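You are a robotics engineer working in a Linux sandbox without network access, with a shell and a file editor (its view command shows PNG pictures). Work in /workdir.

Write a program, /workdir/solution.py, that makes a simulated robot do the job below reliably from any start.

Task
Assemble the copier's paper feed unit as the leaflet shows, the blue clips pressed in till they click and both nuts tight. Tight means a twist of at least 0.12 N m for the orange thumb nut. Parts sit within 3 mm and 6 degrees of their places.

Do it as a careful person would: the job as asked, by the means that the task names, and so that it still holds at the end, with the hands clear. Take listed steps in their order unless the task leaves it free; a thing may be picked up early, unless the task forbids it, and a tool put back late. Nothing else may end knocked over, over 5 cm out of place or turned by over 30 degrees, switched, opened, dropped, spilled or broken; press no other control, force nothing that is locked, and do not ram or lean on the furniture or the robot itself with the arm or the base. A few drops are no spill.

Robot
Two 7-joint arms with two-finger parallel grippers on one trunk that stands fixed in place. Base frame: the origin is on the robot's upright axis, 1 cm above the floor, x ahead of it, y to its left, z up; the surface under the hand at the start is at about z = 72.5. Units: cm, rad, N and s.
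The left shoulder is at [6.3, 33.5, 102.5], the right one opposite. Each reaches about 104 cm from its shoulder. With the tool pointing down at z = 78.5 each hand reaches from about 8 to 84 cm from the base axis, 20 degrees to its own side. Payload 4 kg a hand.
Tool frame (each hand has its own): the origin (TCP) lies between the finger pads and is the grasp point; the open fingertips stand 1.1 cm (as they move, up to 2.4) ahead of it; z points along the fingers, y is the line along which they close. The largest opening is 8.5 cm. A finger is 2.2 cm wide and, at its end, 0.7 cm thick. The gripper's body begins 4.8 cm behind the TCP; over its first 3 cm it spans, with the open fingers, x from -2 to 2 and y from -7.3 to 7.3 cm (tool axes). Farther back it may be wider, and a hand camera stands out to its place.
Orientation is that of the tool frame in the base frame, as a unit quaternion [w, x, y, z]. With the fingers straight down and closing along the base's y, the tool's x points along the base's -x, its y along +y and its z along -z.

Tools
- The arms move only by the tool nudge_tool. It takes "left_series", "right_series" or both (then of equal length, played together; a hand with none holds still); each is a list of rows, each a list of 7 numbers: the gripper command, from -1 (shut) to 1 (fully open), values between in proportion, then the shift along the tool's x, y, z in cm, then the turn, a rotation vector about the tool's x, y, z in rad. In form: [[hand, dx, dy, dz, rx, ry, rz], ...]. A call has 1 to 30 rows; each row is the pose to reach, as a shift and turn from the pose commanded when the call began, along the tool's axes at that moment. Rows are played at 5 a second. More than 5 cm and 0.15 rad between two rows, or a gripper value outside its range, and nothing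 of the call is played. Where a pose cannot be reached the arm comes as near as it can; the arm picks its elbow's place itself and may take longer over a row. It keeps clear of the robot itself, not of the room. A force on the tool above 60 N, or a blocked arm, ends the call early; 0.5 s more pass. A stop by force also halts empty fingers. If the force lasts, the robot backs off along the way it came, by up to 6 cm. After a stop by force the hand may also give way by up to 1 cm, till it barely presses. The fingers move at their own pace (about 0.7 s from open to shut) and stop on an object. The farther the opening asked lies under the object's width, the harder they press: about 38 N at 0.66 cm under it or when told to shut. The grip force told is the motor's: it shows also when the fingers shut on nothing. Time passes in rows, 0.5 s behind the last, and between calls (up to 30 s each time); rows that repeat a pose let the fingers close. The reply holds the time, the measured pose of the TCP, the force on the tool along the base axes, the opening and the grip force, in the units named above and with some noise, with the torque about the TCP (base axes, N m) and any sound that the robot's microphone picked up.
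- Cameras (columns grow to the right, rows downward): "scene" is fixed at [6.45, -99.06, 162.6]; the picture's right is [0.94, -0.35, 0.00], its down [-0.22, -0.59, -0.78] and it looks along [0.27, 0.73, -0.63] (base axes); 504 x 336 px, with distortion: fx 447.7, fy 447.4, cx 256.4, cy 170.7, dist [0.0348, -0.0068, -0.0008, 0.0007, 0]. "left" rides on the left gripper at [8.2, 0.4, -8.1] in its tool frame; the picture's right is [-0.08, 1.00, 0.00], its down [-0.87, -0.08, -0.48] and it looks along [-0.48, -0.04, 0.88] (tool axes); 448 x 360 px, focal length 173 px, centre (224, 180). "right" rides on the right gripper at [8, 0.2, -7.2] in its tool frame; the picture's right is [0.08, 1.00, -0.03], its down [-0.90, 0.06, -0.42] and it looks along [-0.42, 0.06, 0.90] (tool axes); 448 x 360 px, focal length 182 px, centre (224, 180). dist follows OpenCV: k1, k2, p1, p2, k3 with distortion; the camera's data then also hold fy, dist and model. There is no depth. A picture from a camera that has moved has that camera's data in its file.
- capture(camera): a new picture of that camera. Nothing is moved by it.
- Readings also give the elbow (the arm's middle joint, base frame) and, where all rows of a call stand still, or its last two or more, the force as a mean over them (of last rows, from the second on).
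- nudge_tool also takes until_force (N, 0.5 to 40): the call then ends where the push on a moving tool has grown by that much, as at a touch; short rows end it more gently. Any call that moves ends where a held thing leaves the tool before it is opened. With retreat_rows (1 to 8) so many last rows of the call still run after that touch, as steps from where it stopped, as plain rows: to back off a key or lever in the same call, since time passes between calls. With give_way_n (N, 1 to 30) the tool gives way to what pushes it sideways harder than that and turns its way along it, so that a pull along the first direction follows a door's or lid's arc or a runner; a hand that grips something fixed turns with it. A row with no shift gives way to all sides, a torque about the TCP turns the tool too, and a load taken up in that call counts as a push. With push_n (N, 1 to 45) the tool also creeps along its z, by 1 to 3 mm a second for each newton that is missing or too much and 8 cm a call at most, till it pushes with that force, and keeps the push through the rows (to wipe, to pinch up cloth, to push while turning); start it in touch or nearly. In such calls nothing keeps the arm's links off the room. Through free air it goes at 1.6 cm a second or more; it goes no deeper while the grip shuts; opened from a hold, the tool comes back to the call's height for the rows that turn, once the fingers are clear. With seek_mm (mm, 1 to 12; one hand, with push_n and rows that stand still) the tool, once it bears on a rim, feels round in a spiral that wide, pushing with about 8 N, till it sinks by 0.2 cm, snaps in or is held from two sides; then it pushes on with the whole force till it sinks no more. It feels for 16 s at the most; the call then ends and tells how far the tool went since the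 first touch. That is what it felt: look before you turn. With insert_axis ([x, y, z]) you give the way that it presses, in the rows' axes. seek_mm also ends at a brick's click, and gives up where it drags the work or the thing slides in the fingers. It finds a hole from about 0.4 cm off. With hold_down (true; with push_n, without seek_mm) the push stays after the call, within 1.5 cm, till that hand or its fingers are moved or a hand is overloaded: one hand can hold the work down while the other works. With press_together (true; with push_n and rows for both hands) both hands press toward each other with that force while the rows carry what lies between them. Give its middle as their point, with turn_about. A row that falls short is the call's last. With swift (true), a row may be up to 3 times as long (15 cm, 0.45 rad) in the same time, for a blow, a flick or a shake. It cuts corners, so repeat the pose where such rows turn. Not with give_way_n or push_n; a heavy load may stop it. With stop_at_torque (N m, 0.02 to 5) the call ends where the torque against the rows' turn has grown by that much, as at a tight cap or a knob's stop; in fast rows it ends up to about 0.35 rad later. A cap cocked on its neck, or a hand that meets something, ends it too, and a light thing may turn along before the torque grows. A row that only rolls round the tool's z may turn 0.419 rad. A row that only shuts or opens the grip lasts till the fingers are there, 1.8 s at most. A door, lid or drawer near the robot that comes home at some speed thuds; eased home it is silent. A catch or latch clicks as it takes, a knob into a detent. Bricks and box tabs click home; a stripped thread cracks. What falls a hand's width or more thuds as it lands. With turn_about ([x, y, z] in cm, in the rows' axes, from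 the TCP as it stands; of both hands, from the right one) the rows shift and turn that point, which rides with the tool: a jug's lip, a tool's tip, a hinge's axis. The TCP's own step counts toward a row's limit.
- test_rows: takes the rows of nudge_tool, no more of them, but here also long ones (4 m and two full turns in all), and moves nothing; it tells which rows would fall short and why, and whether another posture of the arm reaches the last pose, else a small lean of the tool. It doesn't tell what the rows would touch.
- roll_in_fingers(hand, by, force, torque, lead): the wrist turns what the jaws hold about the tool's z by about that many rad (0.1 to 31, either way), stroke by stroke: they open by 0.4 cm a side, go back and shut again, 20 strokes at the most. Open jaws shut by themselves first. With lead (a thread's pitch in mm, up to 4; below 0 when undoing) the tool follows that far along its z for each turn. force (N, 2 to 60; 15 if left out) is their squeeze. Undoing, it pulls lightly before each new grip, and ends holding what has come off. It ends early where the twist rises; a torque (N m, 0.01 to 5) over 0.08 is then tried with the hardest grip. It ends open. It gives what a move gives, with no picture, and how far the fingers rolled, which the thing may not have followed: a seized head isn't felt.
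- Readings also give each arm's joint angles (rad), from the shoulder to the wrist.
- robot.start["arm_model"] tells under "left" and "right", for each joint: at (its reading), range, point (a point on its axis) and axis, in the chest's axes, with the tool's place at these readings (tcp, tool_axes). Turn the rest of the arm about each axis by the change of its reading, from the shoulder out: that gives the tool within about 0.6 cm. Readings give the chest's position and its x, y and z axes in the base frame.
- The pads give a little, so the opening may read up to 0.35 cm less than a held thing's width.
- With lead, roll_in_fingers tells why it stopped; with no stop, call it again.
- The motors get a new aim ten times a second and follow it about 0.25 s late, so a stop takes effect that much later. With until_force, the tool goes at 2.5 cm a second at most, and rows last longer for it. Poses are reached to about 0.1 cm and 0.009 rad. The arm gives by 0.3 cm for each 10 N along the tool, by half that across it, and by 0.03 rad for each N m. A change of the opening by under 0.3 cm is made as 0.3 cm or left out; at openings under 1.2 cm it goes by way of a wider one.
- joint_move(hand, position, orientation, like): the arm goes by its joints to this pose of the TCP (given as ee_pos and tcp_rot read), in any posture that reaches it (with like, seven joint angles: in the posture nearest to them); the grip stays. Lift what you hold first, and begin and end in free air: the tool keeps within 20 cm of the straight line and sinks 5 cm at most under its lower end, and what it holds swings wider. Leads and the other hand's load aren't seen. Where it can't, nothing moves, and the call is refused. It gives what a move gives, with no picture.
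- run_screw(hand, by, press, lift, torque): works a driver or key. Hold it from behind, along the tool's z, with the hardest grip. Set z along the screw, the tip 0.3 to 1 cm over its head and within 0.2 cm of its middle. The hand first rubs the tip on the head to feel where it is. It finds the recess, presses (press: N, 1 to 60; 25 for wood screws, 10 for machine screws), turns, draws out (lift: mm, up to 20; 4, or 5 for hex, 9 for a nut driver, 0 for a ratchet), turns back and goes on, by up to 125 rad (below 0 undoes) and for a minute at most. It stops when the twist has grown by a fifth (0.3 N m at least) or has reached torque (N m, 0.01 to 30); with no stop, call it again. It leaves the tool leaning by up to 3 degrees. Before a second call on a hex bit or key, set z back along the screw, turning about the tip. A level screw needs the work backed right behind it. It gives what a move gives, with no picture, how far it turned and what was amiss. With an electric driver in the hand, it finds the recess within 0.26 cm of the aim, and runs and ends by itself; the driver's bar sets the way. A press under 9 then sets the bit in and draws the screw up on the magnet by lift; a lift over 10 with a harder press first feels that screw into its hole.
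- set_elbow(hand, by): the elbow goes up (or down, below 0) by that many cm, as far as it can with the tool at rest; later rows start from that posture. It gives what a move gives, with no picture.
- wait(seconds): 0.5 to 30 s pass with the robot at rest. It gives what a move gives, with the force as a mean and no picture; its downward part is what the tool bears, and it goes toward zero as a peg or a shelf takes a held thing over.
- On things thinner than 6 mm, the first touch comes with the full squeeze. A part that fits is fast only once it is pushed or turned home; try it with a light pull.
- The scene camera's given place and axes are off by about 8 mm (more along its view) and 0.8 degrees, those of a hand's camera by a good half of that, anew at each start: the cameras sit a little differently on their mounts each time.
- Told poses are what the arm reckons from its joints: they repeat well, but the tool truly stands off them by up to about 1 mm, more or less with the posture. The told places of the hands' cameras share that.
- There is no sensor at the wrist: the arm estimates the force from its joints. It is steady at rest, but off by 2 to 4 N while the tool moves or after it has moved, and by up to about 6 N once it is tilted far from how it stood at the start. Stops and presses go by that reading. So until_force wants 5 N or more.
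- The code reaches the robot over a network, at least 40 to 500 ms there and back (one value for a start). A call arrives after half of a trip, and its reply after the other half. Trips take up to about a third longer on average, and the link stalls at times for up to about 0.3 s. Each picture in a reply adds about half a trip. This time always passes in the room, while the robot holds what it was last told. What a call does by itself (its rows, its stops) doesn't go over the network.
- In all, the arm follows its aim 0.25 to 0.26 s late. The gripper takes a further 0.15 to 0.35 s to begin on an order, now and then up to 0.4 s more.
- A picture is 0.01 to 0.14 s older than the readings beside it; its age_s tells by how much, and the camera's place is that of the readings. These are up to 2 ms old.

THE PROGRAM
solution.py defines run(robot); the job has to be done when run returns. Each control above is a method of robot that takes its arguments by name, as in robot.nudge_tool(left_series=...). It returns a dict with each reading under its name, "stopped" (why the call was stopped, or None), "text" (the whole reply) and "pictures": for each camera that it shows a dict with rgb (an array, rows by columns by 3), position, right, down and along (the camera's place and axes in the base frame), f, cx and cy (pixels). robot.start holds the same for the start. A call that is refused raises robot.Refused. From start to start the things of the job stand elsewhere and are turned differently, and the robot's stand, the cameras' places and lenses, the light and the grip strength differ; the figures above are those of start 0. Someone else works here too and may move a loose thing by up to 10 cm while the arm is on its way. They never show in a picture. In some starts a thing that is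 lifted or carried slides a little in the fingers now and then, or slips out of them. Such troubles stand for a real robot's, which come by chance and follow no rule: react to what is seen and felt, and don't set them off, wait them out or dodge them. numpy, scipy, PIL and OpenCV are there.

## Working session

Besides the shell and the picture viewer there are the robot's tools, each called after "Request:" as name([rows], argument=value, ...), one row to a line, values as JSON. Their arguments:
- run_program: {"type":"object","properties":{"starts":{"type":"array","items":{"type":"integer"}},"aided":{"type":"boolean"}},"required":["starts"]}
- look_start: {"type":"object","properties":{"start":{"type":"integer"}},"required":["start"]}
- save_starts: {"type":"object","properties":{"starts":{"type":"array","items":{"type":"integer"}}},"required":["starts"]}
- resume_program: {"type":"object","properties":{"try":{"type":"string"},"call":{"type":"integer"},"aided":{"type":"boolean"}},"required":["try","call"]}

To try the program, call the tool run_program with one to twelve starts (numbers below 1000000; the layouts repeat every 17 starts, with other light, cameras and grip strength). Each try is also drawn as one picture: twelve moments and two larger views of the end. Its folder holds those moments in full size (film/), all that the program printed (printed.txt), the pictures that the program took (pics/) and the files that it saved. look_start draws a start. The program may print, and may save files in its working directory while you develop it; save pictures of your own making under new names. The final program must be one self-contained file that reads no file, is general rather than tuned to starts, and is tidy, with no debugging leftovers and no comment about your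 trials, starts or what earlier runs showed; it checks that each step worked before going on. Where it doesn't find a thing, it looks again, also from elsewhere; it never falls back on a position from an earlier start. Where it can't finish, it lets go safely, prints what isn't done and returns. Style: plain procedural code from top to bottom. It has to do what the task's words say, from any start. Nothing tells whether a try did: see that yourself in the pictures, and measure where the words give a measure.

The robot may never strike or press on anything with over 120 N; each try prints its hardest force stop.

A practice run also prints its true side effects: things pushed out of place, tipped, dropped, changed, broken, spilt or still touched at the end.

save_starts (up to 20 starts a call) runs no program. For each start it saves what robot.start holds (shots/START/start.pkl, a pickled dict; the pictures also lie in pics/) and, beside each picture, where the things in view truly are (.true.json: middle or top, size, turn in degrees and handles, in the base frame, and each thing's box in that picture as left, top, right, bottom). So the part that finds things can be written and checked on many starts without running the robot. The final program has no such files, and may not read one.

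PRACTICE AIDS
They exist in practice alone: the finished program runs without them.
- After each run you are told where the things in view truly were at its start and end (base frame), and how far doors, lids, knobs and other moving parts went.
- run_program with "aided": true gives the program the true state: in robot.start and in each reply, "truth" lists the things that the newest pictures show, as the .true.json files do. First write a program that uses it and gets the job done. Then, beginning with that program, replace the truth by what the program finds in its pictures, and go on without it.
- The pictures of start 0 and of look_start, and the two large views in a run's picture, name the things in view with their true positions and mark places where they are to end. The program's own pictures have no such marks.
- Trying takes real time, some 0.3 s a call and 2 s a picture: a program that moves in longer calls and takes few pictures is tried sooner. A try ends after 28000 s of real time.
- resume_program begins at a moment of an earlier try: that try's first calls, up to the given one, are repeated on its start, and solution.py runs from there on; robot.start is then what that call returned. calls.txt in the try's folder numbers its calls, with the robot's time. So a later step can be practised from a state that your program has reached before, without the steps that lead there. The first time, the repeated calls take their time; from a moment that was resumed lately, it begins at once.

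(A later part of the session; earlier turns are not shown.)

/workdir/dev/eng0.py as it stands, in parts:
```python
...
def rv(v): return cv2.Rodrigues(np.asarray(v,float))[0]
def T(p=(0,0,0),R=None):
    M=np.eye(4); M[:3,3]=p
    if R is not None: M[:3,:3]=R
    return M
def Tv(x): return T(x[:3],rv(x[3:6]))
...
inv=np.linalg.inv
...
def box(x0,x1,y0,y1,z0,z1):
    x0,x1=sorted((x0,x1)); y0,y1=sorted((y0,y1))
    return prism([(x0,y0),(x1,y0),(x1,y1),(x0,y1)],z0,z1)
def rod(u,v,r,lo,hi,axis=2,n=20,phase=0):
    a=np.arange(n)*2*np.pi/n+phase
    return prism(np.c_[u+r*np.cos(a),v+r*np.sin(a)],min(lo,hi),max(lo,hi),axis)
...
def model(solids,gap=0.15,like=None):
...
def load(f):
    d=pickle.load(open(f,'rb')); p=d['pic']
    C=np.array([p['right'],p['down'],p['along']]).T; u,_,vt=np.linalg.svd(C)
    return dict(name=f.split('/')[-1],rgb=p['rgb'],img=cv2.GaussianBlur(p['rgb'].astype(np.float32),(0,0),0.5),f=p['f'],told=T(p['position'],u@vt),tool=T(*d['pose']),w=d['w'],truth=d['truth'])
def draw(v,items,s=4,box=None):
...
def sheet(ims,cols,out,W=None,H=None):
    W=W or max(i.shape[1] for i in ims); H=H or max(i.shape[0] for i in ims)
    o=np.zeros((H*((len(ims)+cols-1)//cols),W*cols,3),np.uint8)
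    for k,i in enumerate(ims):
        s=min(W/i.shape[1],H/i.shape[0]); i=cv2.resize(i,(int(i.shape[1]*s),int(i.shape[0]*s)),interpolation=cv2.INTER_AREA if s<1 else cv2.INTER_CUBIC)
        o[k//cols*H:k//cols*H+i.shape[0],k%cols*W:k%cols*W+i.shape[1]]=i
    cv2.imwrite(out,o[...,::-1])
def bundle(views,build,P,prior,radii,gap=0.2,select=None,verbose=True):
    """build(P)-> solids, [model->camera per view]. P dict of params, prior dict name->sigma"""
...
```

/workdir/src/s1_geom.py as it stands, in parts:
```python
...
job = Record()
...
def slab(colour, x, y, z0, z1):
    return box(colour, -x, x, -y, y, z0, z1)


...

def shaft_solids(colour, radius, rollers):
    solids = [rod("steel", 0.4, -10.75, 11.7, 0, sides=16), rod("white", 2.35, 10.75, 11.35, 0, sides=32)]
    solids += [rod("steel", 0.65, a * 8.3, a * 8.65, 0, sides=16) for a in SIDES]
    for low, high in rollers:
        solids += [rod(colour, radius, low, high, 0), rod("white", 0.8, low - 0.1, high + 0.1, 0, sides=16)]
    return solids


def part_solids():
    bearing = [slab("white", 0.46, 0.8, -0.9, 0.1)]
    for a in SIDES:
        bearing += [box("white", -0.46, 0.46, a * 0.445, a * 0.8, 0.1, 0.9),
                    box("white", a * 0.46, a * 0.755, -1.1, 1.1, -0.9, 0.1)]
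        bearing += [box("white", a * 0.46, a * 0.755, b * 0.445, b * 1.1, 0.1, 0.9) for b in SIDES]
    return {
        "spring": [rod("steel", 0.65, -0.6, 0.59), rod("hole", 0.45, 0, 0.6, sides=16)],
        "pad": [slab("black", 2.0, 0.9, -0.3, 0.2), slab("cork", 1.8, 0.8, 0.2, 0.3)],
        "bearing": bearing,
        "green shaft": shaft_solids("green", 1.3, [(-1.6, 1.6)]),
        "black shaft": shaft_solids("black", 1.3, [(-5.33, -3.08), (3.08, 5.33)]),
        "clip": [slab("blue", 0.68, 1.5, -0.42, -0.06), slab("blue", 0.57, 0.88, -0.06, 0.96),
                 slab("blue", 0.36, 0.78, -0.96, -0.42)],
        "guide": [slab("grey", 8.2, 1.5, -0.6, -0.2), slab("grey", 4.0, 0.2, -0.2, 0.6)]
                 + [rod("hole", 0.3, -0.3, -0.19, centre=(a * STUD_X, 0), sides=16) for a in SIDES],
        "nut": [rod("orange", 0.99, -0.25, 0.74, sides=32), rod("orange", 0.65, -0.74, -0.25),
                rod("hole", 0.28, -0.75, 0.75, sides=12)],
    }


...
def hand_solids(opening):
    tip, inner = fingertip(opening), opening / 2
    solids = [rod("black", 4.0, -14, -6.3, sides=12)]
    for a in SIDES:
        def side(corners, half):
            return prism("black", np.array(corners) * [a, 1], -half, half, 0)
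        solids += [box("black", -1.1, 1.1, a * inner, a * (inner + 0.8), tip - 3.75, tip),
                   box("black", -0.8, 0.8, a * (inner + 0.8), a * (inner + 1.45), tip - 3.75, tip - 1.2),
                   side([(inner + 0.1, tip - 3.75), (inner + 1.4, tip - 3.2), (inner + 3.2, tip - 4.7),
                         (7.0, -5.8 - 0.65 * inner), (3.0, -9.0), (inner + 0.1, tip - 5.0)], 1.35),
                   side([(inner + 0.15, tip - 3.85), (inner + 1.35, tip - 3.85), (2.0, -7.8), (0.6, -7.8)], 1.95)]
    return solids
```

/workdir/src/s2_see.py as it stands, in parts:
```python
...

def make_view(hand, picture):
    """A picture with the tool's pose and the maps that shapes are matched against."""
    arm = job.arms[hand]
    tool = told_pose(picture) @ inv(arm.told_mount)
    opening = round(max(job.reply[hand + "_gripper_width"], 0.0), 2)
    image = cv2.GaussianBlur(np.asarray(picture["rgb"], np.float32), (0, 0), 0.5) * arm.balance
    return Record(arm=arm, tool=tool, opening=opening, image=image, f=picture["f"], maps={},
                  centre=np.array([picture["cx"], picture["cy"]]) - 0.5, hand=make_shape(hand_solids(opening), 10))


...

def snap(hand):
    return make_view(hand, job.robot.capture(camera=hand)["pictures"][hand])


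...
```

```bash
cd /workdir && cat start0/pics/000_right.json; echo; cat shots/0/pics/000_scene.true.json | head -c 2500; echo; cat tmp/pk.py tmp/pc.py; ls runs/004_start0; cat dev/fit_parts.py; sed -n 1,200p dev/eng0.py | grep -n "def "
```

```text
{"position": [41.74, -21.46, 107.03], "right": [-0.0761, 0.9966, 0.031], "down": [0.9041, 0.0559, 0.4237], "along": [0.4205, 0.0603, -0.9052], "f": 181.6, "cx": 224.0, "cy": 180.0, "age_s": 0.047}
{"time_s": 0.0, "things": [{"name": "pad spring", "centre": [42.1, 3.9, 73.7], "size": [1.3, 1.3, 1.2], "yaw": 156.0, "tilt": 0, "foot_top_z": [73.1, 74.3]}, {"name": "cork separation pad", "centre": [41.3, -5.4, 74.2], "size": [3.9, 1.7, 0.6], "yaw": -84.0, "tilt": 0, "foot_top_z": [73.9, 74.5], "box": [252, 189, 263, 200]}, {"name": "white bearing", "centre": [34.9, -2.3, 74.0], "size": [1.5, 2.1, 1.7], "yaw": 171.0, "tilt": 0, "foot_top_z": [73.1, 74.9], "box": [230, 189, 236, 198]}, {"name": "white bearing", "centre": [46.3, 20.3, 74.0], "size": [1.5, 2.1, 1.7], "yaw": -160.0, "tilt": 0, "foot_top_z": [73.1, 74.9], "box": [241, 141, 248, 149]}, {"name": "white bearing", "centre": [37.6, -9.5, 74.0], "size": [1.5, 2.1, 1.7], "yaw": -149.0, "tilt": 0, "foot_top_z": [73.1, 74.9], "box": [245, 202, 254, 211]}, {"name": "white bearing", "centre": [38.2, -32.0, 74.0], "size": [1.5, 2.1, 1.7], "yaw": -6.0, "tilt": 0, "foot_top_z": [73.1, 74.9], "box": [278, 258, 286, 269]}, {"name": "green pick roller shaft", "centre": [57.8, 26.0, 75.8], "size": [21.8, 4.5, 4.5], "yaw": -84.0, "tilt": 9, "foot_top_z": [73.2, 78.4], "box": [256, 110, 291, 146]}, {"name": "black transport roller shaft", "centre": [63.5, -25.7, 75.8], "size": [21.8, 4.5, 4.5], "yaw": -84.0, "tilt": 9, "foot_top_z": [73.2, 78.4], "box": [335, 193, 391, 250]}, {"name": "paper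 guide", "centre": [51.1, 25.0, 74.6], "size": [15.9, 2.9, 1.2], "yaw": -91.0, "tilt": 0, "foot_top_z": [74.0, 75.2], "box": [243, 122, 265, 148]}, {"name": "blue bearing clip", "centre": [32.9, 12.5, 73.8], "size": [1.4, 2.9, 1.9], "yaw": 41.0, "tilt": 96, "foot_top_z": [73.0, 74.6], "box": [209, 163, 217, 170]}, {"name": "blue bearing clip", "centre": [38.3, 4.0, 73.8], "size": [1.4, 2.9, 1.9], "yaw": 144.0, "tilt": 96, "foot_top_z": [73.0, 74.6], "box": [234, 175, 241, 184]}, {"name": "blue bearing clip", "centre": [42.2, -34.9, 73.8], "size": [1.4, 2.9, 1.9], "yaw": -105.0, "tilt": 96, "foot_top_z": [73.0, 74.6], "box": [295, 264, 307, 273]}, {"name": "orange thumb nut", "centre": [58.5, 5.8, 73.8], "size": [1.9, 1.9, 1.5], "yaw": 35.0, "tilt": 0, "foot_top_z": [73.1, 74.6], "box": [291, 158, 298, 164]}, {"name": "orange thumb nut", "centre": [40.0, -20.9, 73.8], "size": [1.9, 1.9, 1.5], "yaw": -166.0, "tilt": 0, "foot_top_z": [73.1, 74.6], "box": [269, 228, 276, 236]}, {"name": "feed unit frame", "centre": [51.5, -0.4, 76.4], "size": [24.8, 10.1, 6.5], "yaw": -84.0, "tilt": 0, "foot_top_z": [73.1, 79.6], "box": [251, 148
import sys,pickle,numpy as np
from PIL import Image, ImageDraw
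# pk.py out scale cols rot files...  (file[:l,t,r,b])
out=sys.argv[1]; s=float(sys.argv[2]); cols=int(sys.argv[3]); rot=int(sys.argv[4])
ims=[]
for f in sys.argv[5:]:
    box=None
    if ':' in f:
        f,b=f.split(':'); box=tuple(map(int,b.split(',')))
    if f.endswith('pkl'):
        d=pickle.load(open(f,'rb')); im=Image.fromarray(np.asarray((d['pic'] if 'pic' in d else d)['rgb']))
    else: im=Image.open(f).convert('RGB')
    if box: im=im.crop(box)
    if rot: im=im.rotate(rot,expand=True)
    im=im.resize((int(im.width*s),int(im.height*s)),Image.BICUBIC)
    ImageDraw.Draw(im).text((3,3),f.split('/')[-1],fill=(255,0,0))
    ims.append(im)
w=max(i.width for i in ims); h=max(i.height for i in ims)
rows=(len(ims)+cols-1)//cols
o=Image.new('RGB',(w*cols,h*rows))
for k,i in enumerate(ims): o.paste(i,((k%cols)*w,(k//cols)*h))
o.save(out)
import sys,pickle,numpy as np
from PIL import Image, ImageDraw
# pc.py out size cols x,y,z radius_cm files...
out=sys.argv[1]; N=int(sys.argv[2]); cols=int(sys.argv[3])
ims=[]
for f in sys.argv[4:]:
    if not f.endswith('pkl'):
        v=list(map(float,f.split(','))); P=np.array(v[:3]); rad=v[3]; continue
    try: d=pickle.load(open(f,'rb'))
    except FileNotFoundError: continue
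    p=d['pic'] if 'pic' in d else d
    q=P-p['position']; z=q@p['along']; u=p['cx']+p['f']*(q@p['right'])/z; v=p['cy']+p['f']*(q@p['down'])/z; r=rad*p['f']/z
    im=Image.fromarray(p['rgb']).crop((int(u-r),int(v-r),int(u+r),int(v+r))).rotate(180).resize((N,N),Image.BICUBIC)
    ImageDraw.Draw(im).text((3,3),f.split('/')[-1],fill=(255,0,0)); ims.append(im)
rows=(len(ims)+cols-1)//cols
o=Image.new('RGB',(N*cols,N*rows))
for k,i in enumerate(ims): o.paste(i,((k%cols)*N,(k//cols)*N))
o.save(out)
bear_135.pkl
bear_90.pkl
bear_lo90.pkl
bear_top.pkl
calls.txt
clip_135.pkl
clip_45.pkl
clip_90.pkl
clip_top.pkl
film
film.png
frame_45.pkl
frame_top.pkl
green_lo.pkl
green_top.pkl
guide_lo.pkl
guide_top.pkl
holder_top.pkl
nut_top.pkl
pad_lo.pkl
pics
printed.txt
shaft_gear.pkl
shaft_lo.pkl
shaft_top.pkl
solution.py
spring_top.pkl
wall_0.pkl
wall_50.pkl
wall_in.pkl
wall_top.pkl
from eng0 import *
import fit_frame as ff
d='../runs/004_start0/'
PF=pickle.load(open('frameP.pkl','rb')); C=Tv([PF[f'c{k}'] for k in range(6)])
P=bundle(ff.views,ff.build,PF,{k:.3 for k in 'L W t px pr ph sr sh'.split()},[3,2,2,1.5,1.5],select=lambda m,i,*a:m['solid'][i]>=15)
ims=[]
def fit(names,shape,SH,pos,R,fixed=(),radii=(3,2,2,1.5,1.5,1.2),gap=0.08,sc=8,tilt=0.003):
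    views=[load(d+n+'.pkl') for n in names.split()]
    def build(P):
        F=T([P['x'],P['y'],P['z']],rv([P['ax'],P['ay'],P['az']])@R)
        return shape(type('G',(),P)),[inv(T([P[f'_{j}_{k}'] for k in range(3)])@v['told']@C)@F for j,v in enumerate(views)]
    P=dict(SH,x=pos[0],y=pos[1],z=pos[2],ax=0,ay=0,az=0,bias=0.09,**{f'_{j}_{k}':0 for j in range(len(views)) for k in range(3)})
    pr=dict(x=.3,y=.3,z=.1,ax=tilt,ay=tilt,az=.05,**{f'_{j}_{k}':.03 for j in range(len(views)) for k in range(3)})
    P=bundle(views,build,P,pr,[5,4,3],gap,verbose=False)
    pr.update({k:.1 for k in SH if k not in fixed})
    P=bundle(views,build,P,pr,radii,gap)
    S,Ms=build(P); m=model(S,gap)
    ims.extend(draw(v,[(m,M)],sc,'auto') for v,M in zip(views,Ms))
def bearing(g):
    S=[]
    for a in (-1,1):
        S+=[box(-g.gx-.01,g.gx+.01,a*g.u,a*g.by,-g.h,g.h),box(a*g.gx,a*g.X,-g.Y,g.Y,-g.h,g.uz)]+[box(a*g.gx,a*g.X,b*g.u,b*g.Y,g.uz-.01,g.h) for b in (-1,1)]
    return S+[box(-g.gx-.01,g.gx+.01,-g.u-.01,g.u+.01,-g.h,g.uz)]
fit('bear_135 bear_90 bear_lo90 bear_top',bearing,dict(X=.74,Y=1.06,h=.87,gx=.45,by=.77,u=.43,uz=0.),[38.2,-32,74],rv([0,0,np.radians(-6)]))
def clip(g): return [box(-g.X,g.X,-g.Y,g.Y,g.z0,g.z1),box(-g.hx,g.hx,-g.hy,g.hy,g.z1-.01,g.h),box(-g.qx,g.qx,-g.qy,g.qy,-g.h,g.z0+.01)]
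fit('clip_135 clip_90 clip_45 clip_top',clip,dict(X=.68,Y=1.46,h=.95,z0=-.45,z1=-.1,hx=.55,hy=.8,qx=.38,qy=.75),[42.2,-34.9,73.8],rv([0,0,np.radians(-105)])@rv([0,np.radians(96),0]),tilt=0.02)
def nut(g): return [rod(0,0,g.r,g.z0,g.h,n=32),rod(0,0,g.r2,-g.h,g.z0+.01),rod(0,0,g.r3,0,g.h+.01)]
fit('nut_top bear_lo90',nut,dict(r=.95,h=.75,z0=-.3,r2=.65,r3=.26),[40,-20.9,73.85],np.eye(3),fixed=['h'])
def pad(g): return [box(-g.X,g.X,-g.Y,g.Y,-g.h,g.z0),box(-g.X2,g.X2,-g.Y2,g.Y2,g.z0-.01,g.h)]
fit('pad_lo wall_top',pad,dict(X=1.94,Y=.87,h=.3,z0=.15,X2=1.75,Y2=.8),[41.3,-5.4,74.2],rv([0,0,np.radians(-84)]))
sheet(ims,4,'../tmp/a.png',400,340); ims.clear()
def shaft(g):
    r=lambda r,a,b: rod(0,0,r,a,b,0,n=24)
    return [r(g.r,-g.L,g.L),r(g.gr,g.g0,g.g1)]+[s for a in (-1,1) for s in (r(g.cr,g.m+a*g.c0,g.m+a*g.c1),r(g.rr,g.m+a*g.r0,g.m+a*g.r1),r(g.hr,g.m+a*(g.r0-g.hh),g.m+a*(g.r1+g.hh)))]
fit('shaft_top shaft_lo shaft_gear wall_0',shaft,dict(r=.35,L=10.9,gr=2.2,g0=10.1,g1=10.6,m=-.4,cr=.55,c0=8.0,c1=8.3,rr=1.2,r0=3.0,r1=5.2,hr=.8,hh=.15),[63.5,-25.7,75.8],rv([0,0,np.radians(-84)]),gap=.15,sc=4,radii=(4,3,3,2,2,1.5,1.5))
sheet(ims,2,'../tmp/b.png',900,260)
4:def unit(v): v=np.asarray(v,float); return v/np.maximum(np.linalg.norm(v,axis=-1,keepdims=True),1e-12)
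5:def rv(v): return cv2.Rodrigues(np.asarray(v,float))[0]
6:def T(p=(0,0,0),R=None):
10:def Tv(x): return T(x[:3],rv(x[3:6]))
11:def ap(M,p): return np.asarray(p,float)@M[:3,:3].T+M[:3,3]
13:def prism(poly,lo,hi,axis=2):
22:def box(x0,x1,y0,y1,z0,z1):
25:def rod(u,v,r,lo,hi,axis=2,n=20,phase=0):
28:def depth(m,p): return np.maximum.reduceat(p@m['N'].T-m['d'],m['first'],axis=1).min(1)
29:def model(solids,gap=0.15,like=None):
45:def hidden(m,p,eye,shrink=0.003):
49:def proj(f,q): return q[...,:2]/np.maximum(q[...,2:],0.5)*f+[223.5,179.5]
50:def outline(m,M,f):
62:def search(img,uv,n,R):
75:def load(f):
79:def draw(v,items,s=4,box=None):
90:def sheet(ims,cols,out,W=None,H=None):
97:def bundle(views,build,P,prior,radii,gap=0.2,select=None,verbose=True):
110:        def res(Q):
```

View /workdir/start0/pics/000_scene.png

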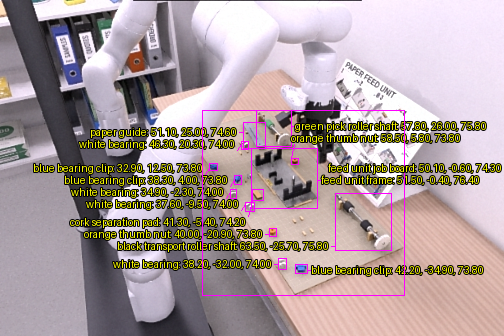

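```bash
cd /workdir && d=runs/004_start0; python tmp/pk.py tmp/a.png 1.3 3 180 $d/green_top.pkl $d/green_lo.pkl $d/guide_lo.pkl $d/guide_top.pkl $d/spring_top.pkl $d/pad_lo.pkl $d/frame_45.pkl $d/frame_top.pkl $d/wall_top.pkl
```

```text
(no output)
```

View /workdir/tmp/a.png

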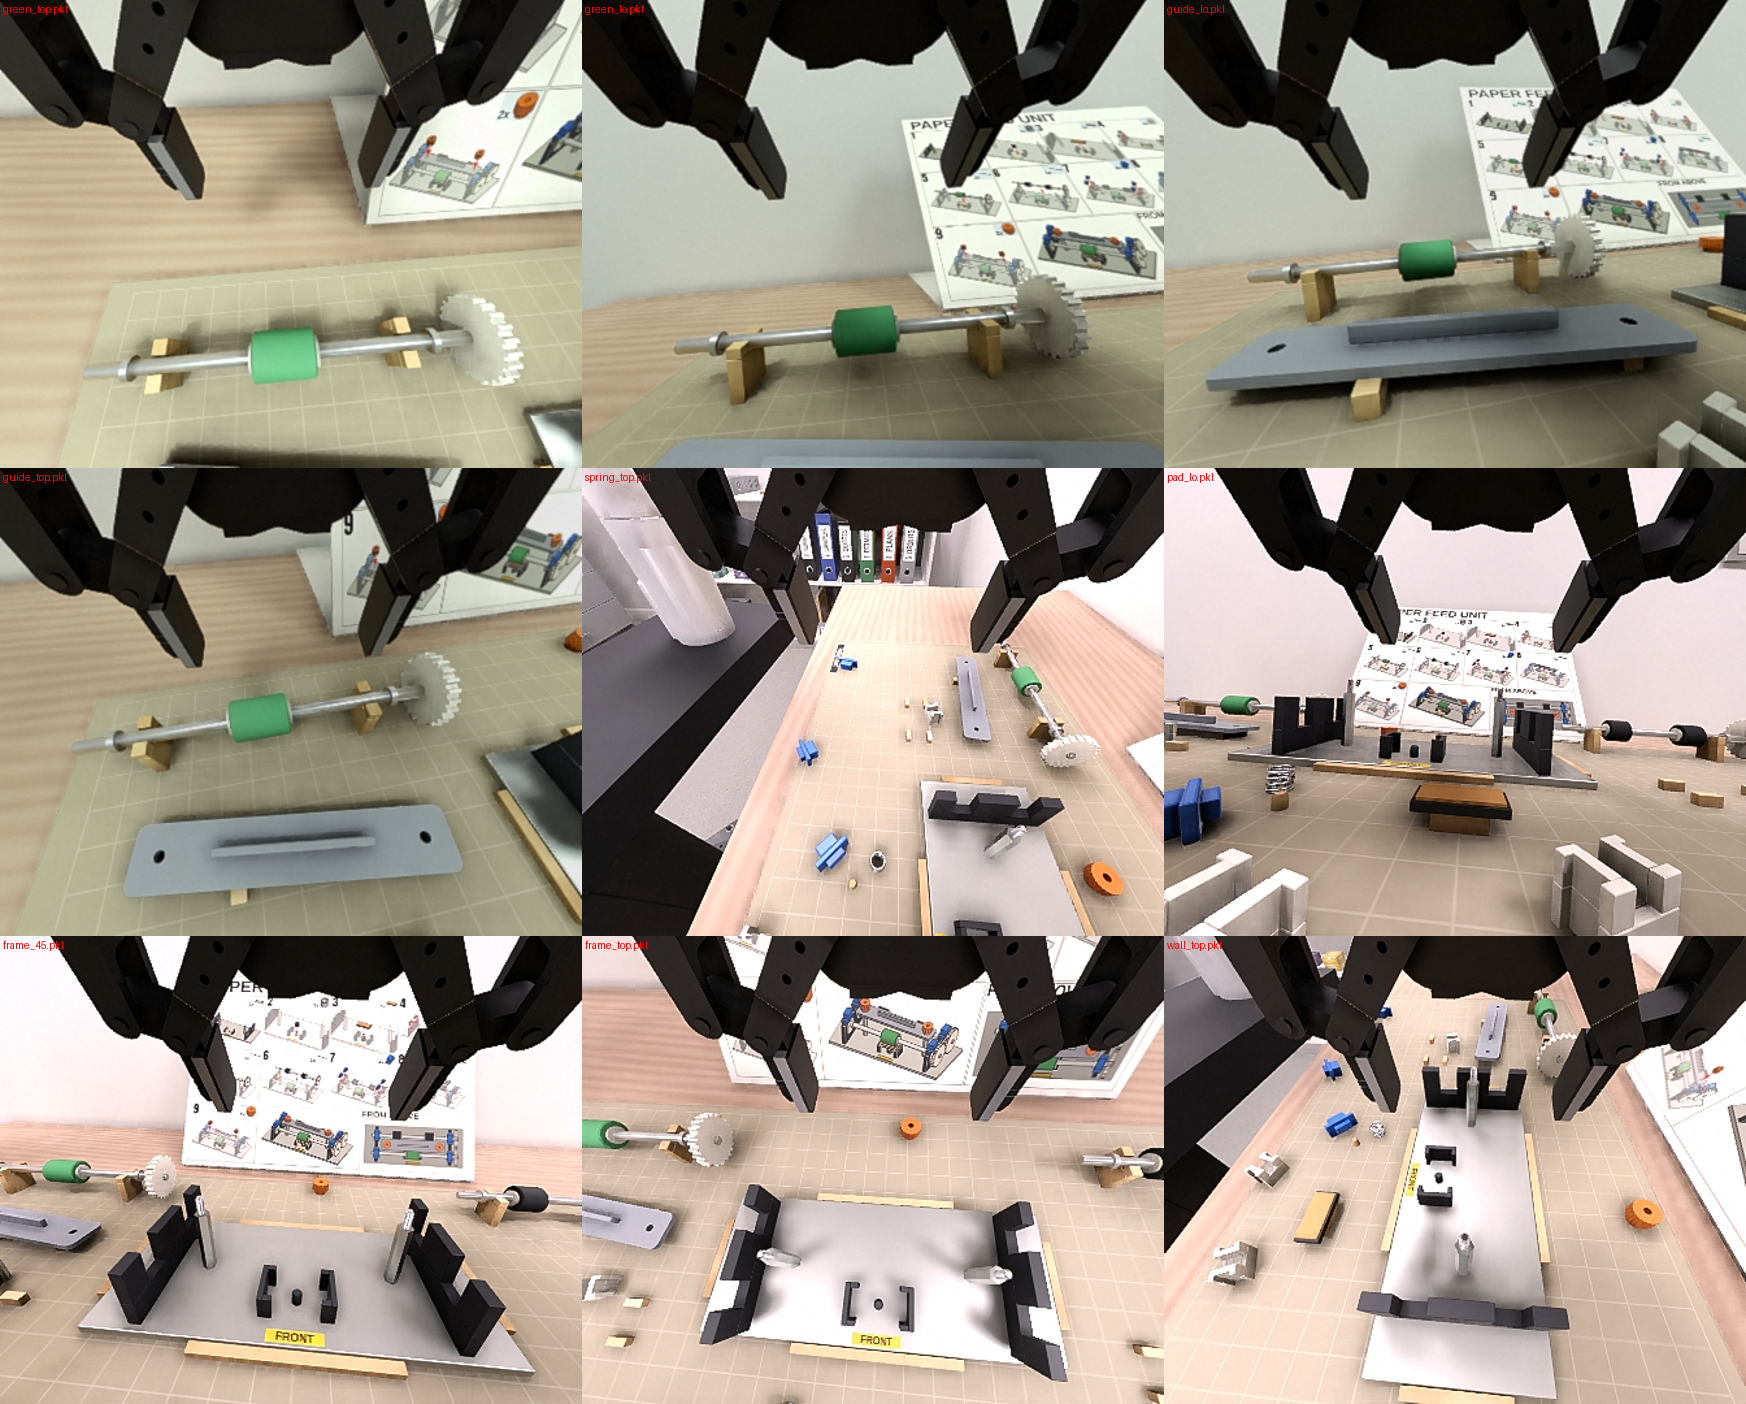

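```bash
cd /workdir/dev && sed -n 75,125p eng0.py && cat > fit_parts2.py <<'EOF'
from eng0 import *
d='../runs/004_start0/'
PF=pickle.load(open('frameP.pkl','rb')); CR=Tv([PF[f'c{k}'] for k in range(6)])
ims=[]
views=[load(d+n+'.pkl') for n in 'green_top green_lo guide_lo guide_top'.split()]
s=.969
def shaft(g):
    r=lambda r,a,b: rod(0,0,r,a,b,0,n=24)
    return [r(.4*s,-10.75*s,11.7*s),r(2.3*s,10.75*s,11.35*s)]+[r(.65*s,a*8.3*s,a*8.65*s) for a in (-1,1)]+[r(g.rr,g.m-g.r1,g.m+g.r1),r(g.hr,g.m-g.r1-g.hh,g.m+g.r1+g.hh)]
def guide(g):
    return [box(-g.X,g.X,-g.Y,g.Y,-g.h,g.z0),box(-g.rx,g.rx,g.rm-g.ry,g.rm+g.ry,g.z0-.01,g.h)]+[rod(a*g.hx,g.hy,g.r,-g.h+.01,g.z0+.01) for a in (-1,1)]
def fit(views,shape,SH,pos,R,C0,cp,fixed=(),radii=(3,2,2,1.5,1.5,1.2),gap=0.08,sc=4,tilt=0.003):
    def build(P):
        F=T([P['x'],P['y'],P['z']],rv([P['ax'],P['ay'],P['az']])@R)
        C=C0@Tv([P[f'c{k}'] for k in range(6)])
        return shape(type('G',(),P)),[inv(T([P[f'_{j}_{k}'] for k in range(3)])@v['told']@C)@F for j,v in enumerate(views)]
    P=dict(SH,x=pos[0],y=pos[1],z=pos[2],ax=0,ay=0,az=0,bias=0.09,**{f'_{j}_{k}':0 for j in range(len(views)) for k in range(3)},**{f'c{k}':0 for k in range(6)})
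    pr=dict(x=.1,y=.1,z=.05,ax=tilt,ay=tilt,az=.05,**{f'_{j}_{k}':.03 for j in range(len(views)) for k in range(3)},**{f'c{k}':cp*(1 if k<3 else .1) for k in range(6)})
    P=bundle(views,build,P,pr,[5,4,3],gap,verbose=False)
    pr.update({k:.2 for k in SH if k not in fixed})
    P=bundle(views,build,P,pr,radii,gap)
    S,Ms=build(P); m=model(S,gap)
    ims.extend(draw(v,[(m,M)],sc,'auto') for v,M in zip(views,Ms))
    return C0@Tv([P[f'c{k}'] for k in range(6)])
C=fit(views[2:],guide,dict(X=7.95,Y=1.45,h=.58,z0=-.25,rx=3.9,ry=.2,rm=0,hx=6.8*s,hy=0,r=.3),[51.1,25,74.6],rv([0,0,np.radians(-91)]),T([0,-.07,-.09]),.1,fixed=['hx'],radii=(6,5,4,3,2,2,1.5,1.5))
R=rv([0,0,np.radians(-84)])
fit(views,shaft,dict(rr=1.3,r1=1.6,hr=.8,hh=.1,m=0),np.array([57.8,26,75.8])-R[:,0]*.45,R,C,.05,gap=.12,radii=(4,3,3,2,2,1.5,1.5))
def spring(g): return [rod(0,0,g.r,-g.h,g.h),rod(0,0,g.r2,0,g.h+.01)]
fit([load(d+n+'.pkl') for n in ('spring_top','pad_lo')],spring,dict(r=.64,h=.58,r2=.45),[42.1,3.9,73.7],np.eye(3),CR,.001,sc=12)
sheet(ims,2,'../tmp/a.png',800,280)
EOF
OPENBLAS_NUM_THREADS=1 python fit_parts2.py
```

```text
def load(f):
    d=pickle.load(open(f,'rb')); p=d['pic']
    C=np.array([p['right'],p['down'],p['along']]).T; u,_,vt=np.linalg.svd(C)
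    return dict(name=f.split('/')[-1],rgb=p['rgb'],img=cv2.GaussianBlur(p['rgb'].astype(np.float32),(0,0),0.5),f=p['f'],told=T(p['position'],u@vt),tool=T(*d['pose']),w=d['w'],truth=d['truth'])
def draw(v,items,s=4,box=None):
    im=cv2.resize(v['rgb'],None,fx=s,fy=s,interpolation=cv2.INTER_CUBIC)
    allp=[]
    for m,M in items:
        i,uv,n,sil=outline(m,M,v['f']); allp.append(uv)
        for p,k in zip(uv,sil): cv2.circle(im,tuple(np.round(((p+.5)*s-.5)*16).astype(int)),16,(255,0,0) if k else (0,255,0),-1,cv2.LINE_AA,4)
    if box=='auto':
        p=np.vstack(allp)
        if len(p):
            lo=np.maximum(p.min(0)-8,0); hi=p.max(0)+8; im=im[int(lo[1]*s):int(hi[1]*s),int(lo[0]*s):int(hi[0]*s)]
    return im[::-1,::-1]
def sheet(ims,cols,out,W=None,H=None):
    W=W or max(i.shape[1] for i in ims); H=H or max(i.shape[0] for i in ims)
    o=np.zeros((H*((len(ims)+cols-1)//cols),W*cols,3),np.uint8)
    for k,i in enumerate(ims):
        s=min(W/i.shape[1],H/i.shape[0]); i=cv2.resize(i,(int(i.shape[1]*s),int(i.shape[0]*s)),interpolation=cv2.INTER_AREA if s<1 else cv2.INTER_CUBIC)
        o[k//cols*H:k//cols*H+i.shape[0],k%cols*W:k%cols*W+i.shape[1]]=i
    cv2.imwrite(out,o[...,::-1])
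def bundle(views,build,P,prior,radii,gap=0.2,select=None,verbose=True):
    """build(P)-> solids, [model->camera per view]. P dict of params, prior dict name->sigma"""
    names=list(prior); P0=dict(P); P=dict(P); sig=np.array([prior[k] for k in names])
    for R in radii:
        solids,Ms=build(P); m=model(solids,gap); obs=[]
        for v,M in zip(views,Ms):
            i,uv,n,sil=outline(m,M,v['f'])
            k=uv[:,1]<v.get('vmax',212)
            if select: k&=select(m,i,uv,n,sil,M,v,R)
            i,uv,n=i[k],uv[k],n[k]
            if not len(i): obs.append((i,uv,n,np.zeros(0),np.zeros(0))); continue
            off,g,pol=search(v['img'],uv,n,R)
            obs.append((i,uv+n*off[:,None],n,np.clip((g-3)/25,0,1),pol))
        def res(Q):
            solids,Ms=build(Q); mm=model(solids,like=m)
            return np.concatenate([((proj(v['f']*(1+Q.get('df',0)),ap(M,mm['p'][i]))+[Q.get('cx',0),Q.get('cy',0)]-t)*n).sum(1)-pol*Q.get('bias',0) for v,M,(i,t,n,w,pol) in zip(views,Ms,obs)])
        w0=np.concatenate([o[3] for o in obs]); r=res(P)
        J=np.array([(res({**P,k:P[k]+1e-5})-r)/1e-5 for k in names]).T
        x0=np.array([P[k]-P0[k] for k in names]); dx=np.zeros(len(names)); c=max(0.25,R/5)
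        for it in range(8):
            e=r+J@dx; w=w0/(1+(e/(c*(3 if it<2 else 1)))**2)/0.5**2
            H=J.T@(J*w[:,None])+np.diag(sig**-2); dx=-np.linalg.solve(H,J.T@(w*r)+x0/sig**2)
        for k,d in zip(names,dx): P[k]+=d
        e=r+J@dx
    if verbose:
        print('R',R,'n',len(r),'med',np.median(np.abs(e[w0>.5])))
        sd=np.sqrt(np.diag(inv(H)))
        print('  '.join(f'{k}={P[k]:.4f}({s:.3f})' for k,s in zip(names,sd) if not k.startswith('_')))
    return P
R 1.5 n 1551 med 0.09978338417563361
x=51.1661(0.043)  y=25.0311(0.073)  z=74.5525(0.035)  ax=0.0006(0.002)  ay=0.0006(0.003)  az=0.0015(0.003)  c0=-0.0284(0.073)  c1=0.0370(0.051)  c2=0.0006(0.043)  c3=-0.0006(0.003)  c4=0.0048(0.002)  c5=0.0001(0.002)  X=7.9421(0.010)  Y=1.4578(0.002)  h=0.5618(0.002)  z0=-0.1626(0.003)  rx=3.8485(0.009)  ry=0.1795(0.002)  rm=-0.0066(0.003)  hy=-0.0065(0.006)  r=0.2614(0.004)
R 1.5 n 2678 med 0.2322359181578559
x=57.7950(0.028)  y=26.4754(0.049)  z=75.8224(0.026)  ax=-0.0009(0.001)  ay=0.0002(0.003)  az=-0.0001(0.001)  c0=-0.0091(0.044)  c1=-0.0491(0.036)  c2=0.0109(0.027)  c3=-0.0011(0.003)  c4=-0.0003(0.001)  c5=-0.0013(0.001)  rr=1.2494(0.003)  r1=1.6296(0.004)  hr=1.0043(0.055)  hh=0.0473(0.011)  m=0.0029(0.008)
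R 1.2 n 246 med 0.16273171269108588
x=42.1117(0.026)  y=3.9571(0.027)  z=73.6134(0.028)  ax=-0.0002(0.003)  ay=0.0012(0.003)  az=0.0385(0.044)  c0=-0.0001(0.001)  c1=0.0000(0.001)  c2=-0.0001(0.001)  c3=-0.0000(0.000)  c4=-0.0000(0.000)  c5=-0.0000(0.000)  r=0.4691(0.005)  h=0.5757(0.006)  r2=0.4738(0.008)
```

View /workdir/tmp/a.png

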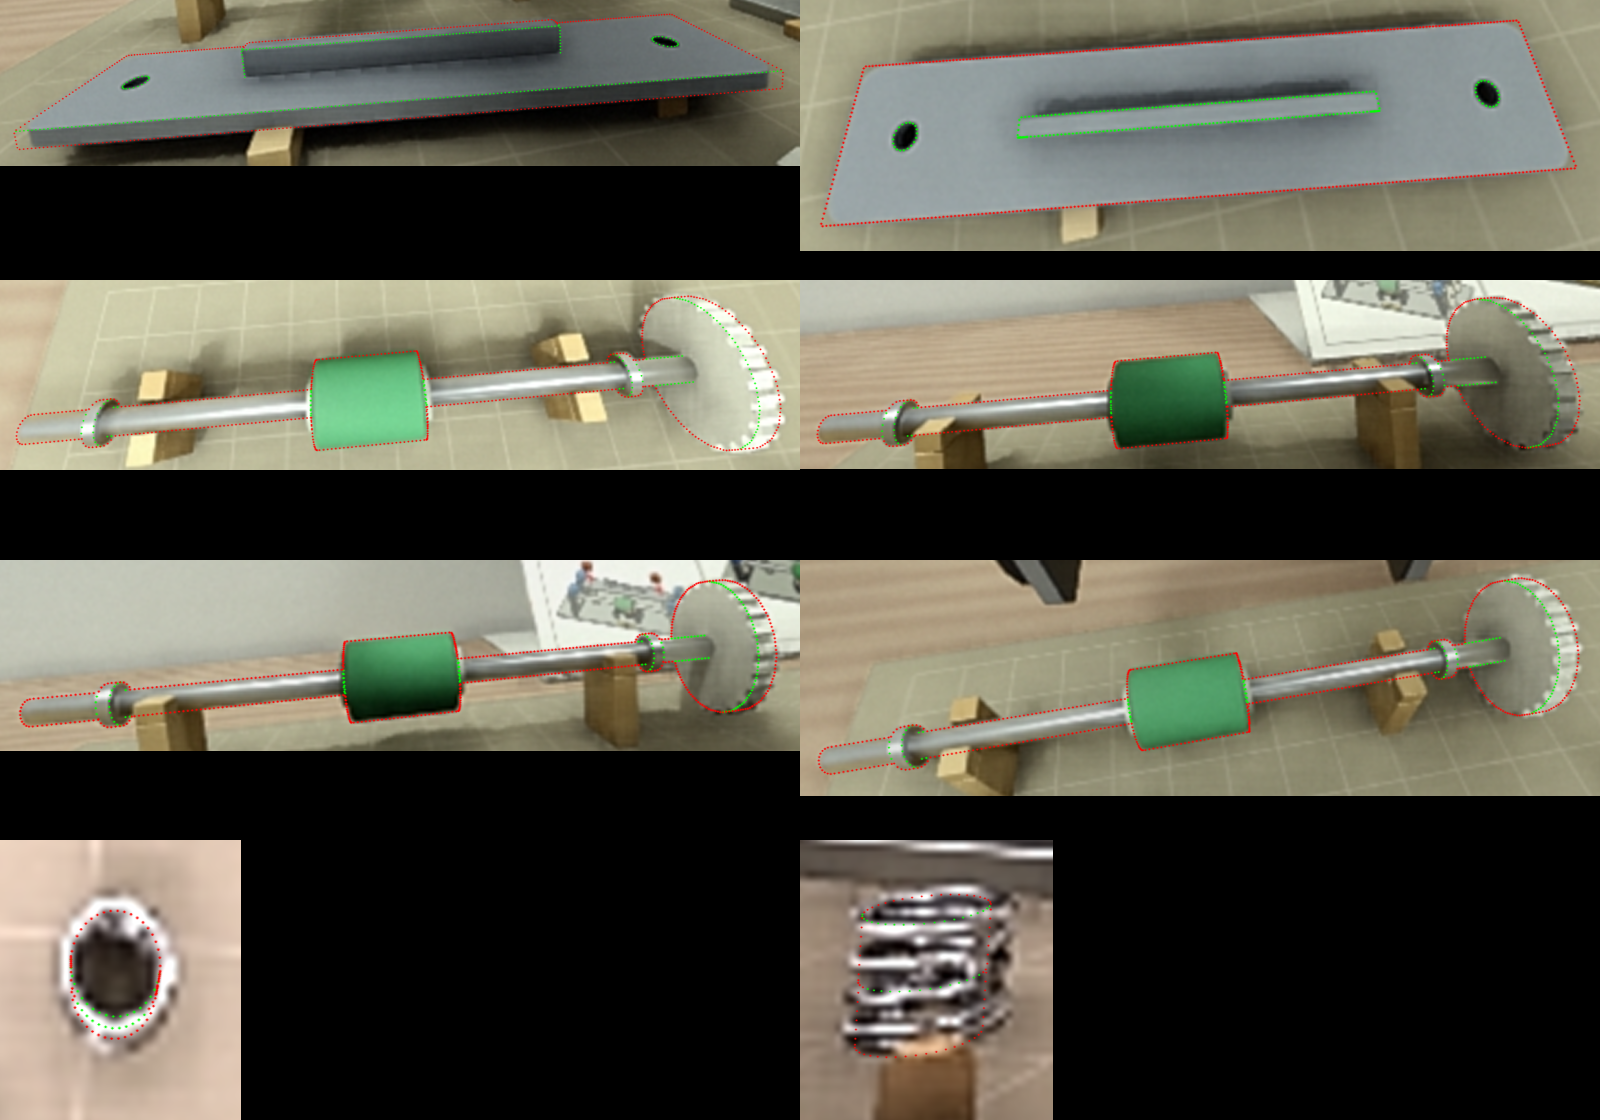

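```bash
cd /workdir && python - <<'EOF'
import re
p='src/s1_geom.py'; t=open(p).read()
t=t.replace('''"spring": [rod("steel", 0.65, -0.6, 0.59), rod("hole", 0.45, 0, 0.6, sides=16)]''','''"spring": [rod("steel", 0.66, -0.6, 0.59), rod("hole", 0.48, 0, 0.6, sides=16)]''')
t=t.replace('''shaft_solids("green", 1.3, [(-1.6, 1.6)])''','''shaft_solids("green", [(-1.68, 1.68)])''').replace('''shaft_solids("black", 1.3, [''','''shaft_solids("black", [''')
t=t.replace('def shaft_solids(colour, radius, rollers):','def shaft_solids(colour, rollers):')
t=t.replace('''    for low, high in rollers:
        solids += [rod(colour, radius, low, high, 0), rod("white", 0.8, low - 0.1, high + 0.1, 0, sides=16)]
    return solids''','''    return solids + [rod(colour, 1.29, low, high, 0) for low, high in rollers]''')
t=t.replace('''[slab("grey", 8.2, 1.5, -0.6, -0.2), slab("grey", 4.0, 0.2, -0.2, 0.6)]
                 + [rod("hole", 0.3, -0.3, -0.19,''','''[slab("grey", 8.2, 1.5, -0.58, -0.17), slab("grey", 3.98, 0.19, -0.17, 0.58)]
                 + [rod("hole", 0.27, -0.3, -0.16,''')
t=t.replace('''    solids = [rod("black", 4.0, -14, -6.3, sides=12)]
''','''    solids = [box("black", -2.0, 2.0, -3.8, 3.8, -10.3, -5.0), rod("black", 4.0, -14, -9.5, sides=12)]
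''')
open(p,'w').write(t)
p='src/s2_see.py'; t=open(p).read()
t=t.replace('''def make_view(hand, picture):
    """A picture with the tool's pose and the maps that shapes are matched against."""
    arm = job.arms[hand]
''','''def make_view(arm, picture):
    """A picture with the tool's pose and the maps that shapes are matched against."""
''').replace('job.reply[hand + "_gripper_width"]','job.reply[arm.name + "_gripper_width"]')
t=t.replace('''def snap(hand):
    return make_view(hand, job.robot.capture(camera=hand)["pictures"][hand])''','''def snap(arm):
    return make_view(arm, job.robot.capture(camera=arm.name)["pictures"][arm.name])''')
open(p,'w').write(t)
EOF
python - <<'EOF'
import pickle
st=pickle.load(open('/workdir/shots/0/start.pkl','rb'))
print([k for k in st]); print(st['right_tcp_rot'],st['right_ee_pos'])
for h in ('left','right'):
    m=st['arm_model'][h]; print({k:(v if k!='joints' else '') for k,v in m.items()} if isinstance(m,dict) else '')
    for j in (m['joints'] if isinstance(m,dict) else m): print(j)
EOF
grep -n -i "reach\|short" runs/006_start0/printed.txt | cut -c1-420 | head -8; head -c 1500 runs/007_start0/printed.txt
```

```text
['stopped', 'text', 'clock', 'left_ee_pos', 'left_tcp_rot', 'left_wrist_force', 'left_wrist_torque', 'left_gripper_width', 'left_gripper_force', 'left_joint angles', 'left_elbow', 'right_ee_pos', 'right_tcp_rot', 'right_wrist_force', 'right_wrist_torque', 'right_gripper_width', 'right_gripper_force', 'right_joint angles', 'right_elbow', 'chest position', 'chest axes', 'pictures', 'arm_model']
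[0.0, 0.0, 1.0, 0.0] [49.86, -21.65, 99.83]
{'at': [0.51766, 0.67178, 1.10148, 1.37218, -0.59341, 1.44775, -2.5789], 'range': [[-3.05433, 3.05433], [-2.19911, 2.19911], [-3.05433, 3.05433], [0.03491, 2.53073], [-3.05433, 3.05433], [-2.04204, 2.04204], [-3.05433, 3.05433]], 'point': [[6.0, 33.0, -12.84], [6.27, 33.47, 0.0], [17.96, 27.54, 16.47], [29.58, 20.59, 32.58], [47.35, 31.11, 29.69], [56.27, 36.68, 28.4], [56.3, 36.68, 11.66]], 'axis': [[0.0, 0.0, -1.0], [0.4948, 0.869, 0.0], [0.5408, -0.308, 0.7827], [-0.3828, 0.7385, 0.5551], [0.8409, 0.5273, -0.1216], [-0.5313, 0.8472, 0.0001], [0.0009, 0.0007, -1.0]], 'slides': [False, False, False, False, False, False, False], 'tcp': [56.31, 36.69, -2.55], 'tool_axes': [[-1.0, 0.0026, -0.0009], [0.0026, 1.0, 0.0007], [0.0009, 0.0007, -1.0]]}
27:{'stopped': None, 'text': 'right hand would fall short: row 3 (row 3: joint 6, 7 at its end (1 is at the shoulder); short by 0.0 cm and 0.942 rad; another posture of the arm reaches the last pose)', 'right hand would fall short': 'row 3 (row 3: joint 6, 7 at its end (1 is at the shoulder); short by 0.0 cm and 0.942 rad; another posture of the arm reaches the last pose)', 'pictures': {}}
28:{'stopped': None, 'text': 'right hand would fall short: row 2 (row 2: joint 7 at its end (1 is at the shoulder); short by 25.9 cm and 0.0 rad; no clear posture reaches the last pose from here)', 'right hand would fall short': 'row 2 (row 2: joint 7 at its end (1 is at the shoulder); short by 25.9 cm and 0.0 rad; no clear posture reaches the last pose from here)', 'pictures': {}}
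29:{'stopped': None, 'text': 'every row is in reach', 'every row is in reach': '', 'pictures': {}}
30:{'stopped': None, 'text': 'right hand would fall short: row 1 (row 1: joint 4 at its end (1 is at the shoulder); short by 6.2 cm and 0.401 rad; no clear posture reaches the last pose from here)', 'right hand would fall short': 'row 1 (row 1: joint 4 at its end (1 is at the shoulder); short by 6.2 cm and 0.401 rad; no clear posture reaches the last pose from here)', 'pictures': {}}
zero       0   3  -2 |   0   3  -1 |   0   3  -1 |   0   3  -1 |   0   3  -1
x.02      -2   3  -1 |   5   1  -1 |   2   2  -1 |  -0   2  -1 |  -2   2  -1 |  -4   2  -1 |  -2   2  -1 |  -0   2  -1 |   2   2  -1 |   4   2  -1 |   6   2  -1 |   0   6   0
y.02       0   4  -1 |   0   2  -1 |   0   0  -1 |   0  -2  -1 |   4   2   0 |   4   0   0 |   4   2   1 |   4   4   0 |  -3  -2   0 |  -2   0   1 |  -3   2   0 |  -3   4   1
y.003     -3   4   0 |  -3   3   1 |  -3   3   1 |  -3   3   0 |  -3   3   0 |  -3   3   1 |  -3   4   1 |  -3   4   1
z-.3       2   5  -6 |   1   4  -2 |   2   2   6 |   3   3  -0 |   4   4  -1 |   5   5  -0 |   2   3  -7 |   3   1   4
z+.3      -1   6   2 |   0   4   5 |  -2   2   5 |   0   1  -6 |   0   1  -2 |   0   1   2 |   2   5   1 |  -2   1   1
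z-1        2   2  -3 |   5   3   5 |   4   3  -3 |   0   2   3 |   3   6  -4
z+1        1   1   3 |  -2  -1   4 |  -4  -1   4 |   3  -1   1 |   2   2   2
z-1 slow   1   1  -1 |   4   2   0 |   3  -1  -1 |   0   4  -5 |   2  -1  -3
z-.5 uf    2  -1   1 |   5   1   0 |   0  -1   0 |   2   1   1 |   4   0  -3
z+-3      -3  -4   6 |  -2   0  -2 |   4   4   4 |   6   6  -2 |   2  -1   6 |   4   5   3
z+-3 h     0   3   5 |   1   3   7 |   5  -6  -2 |  -5   3   3 |   6   4  -2 |  -1   8  -2
x1         2  -3   1 |   6   3   2 |  -1   6   1 |   0  -2  -1 |   1  -2  -1 |   1  -2  -4 |  -3  -2   5 |   0  -1  -2
y1         3   4   0 |   1   4   0 |   2   2  -1 |  -1   1   0 |   1   1   1 |  -2   4  -2 |  -8   5  -3 | Traceback (most recent call last):
  File "<stdin>", line 6, in <module>
KeyError: 'joints'
```

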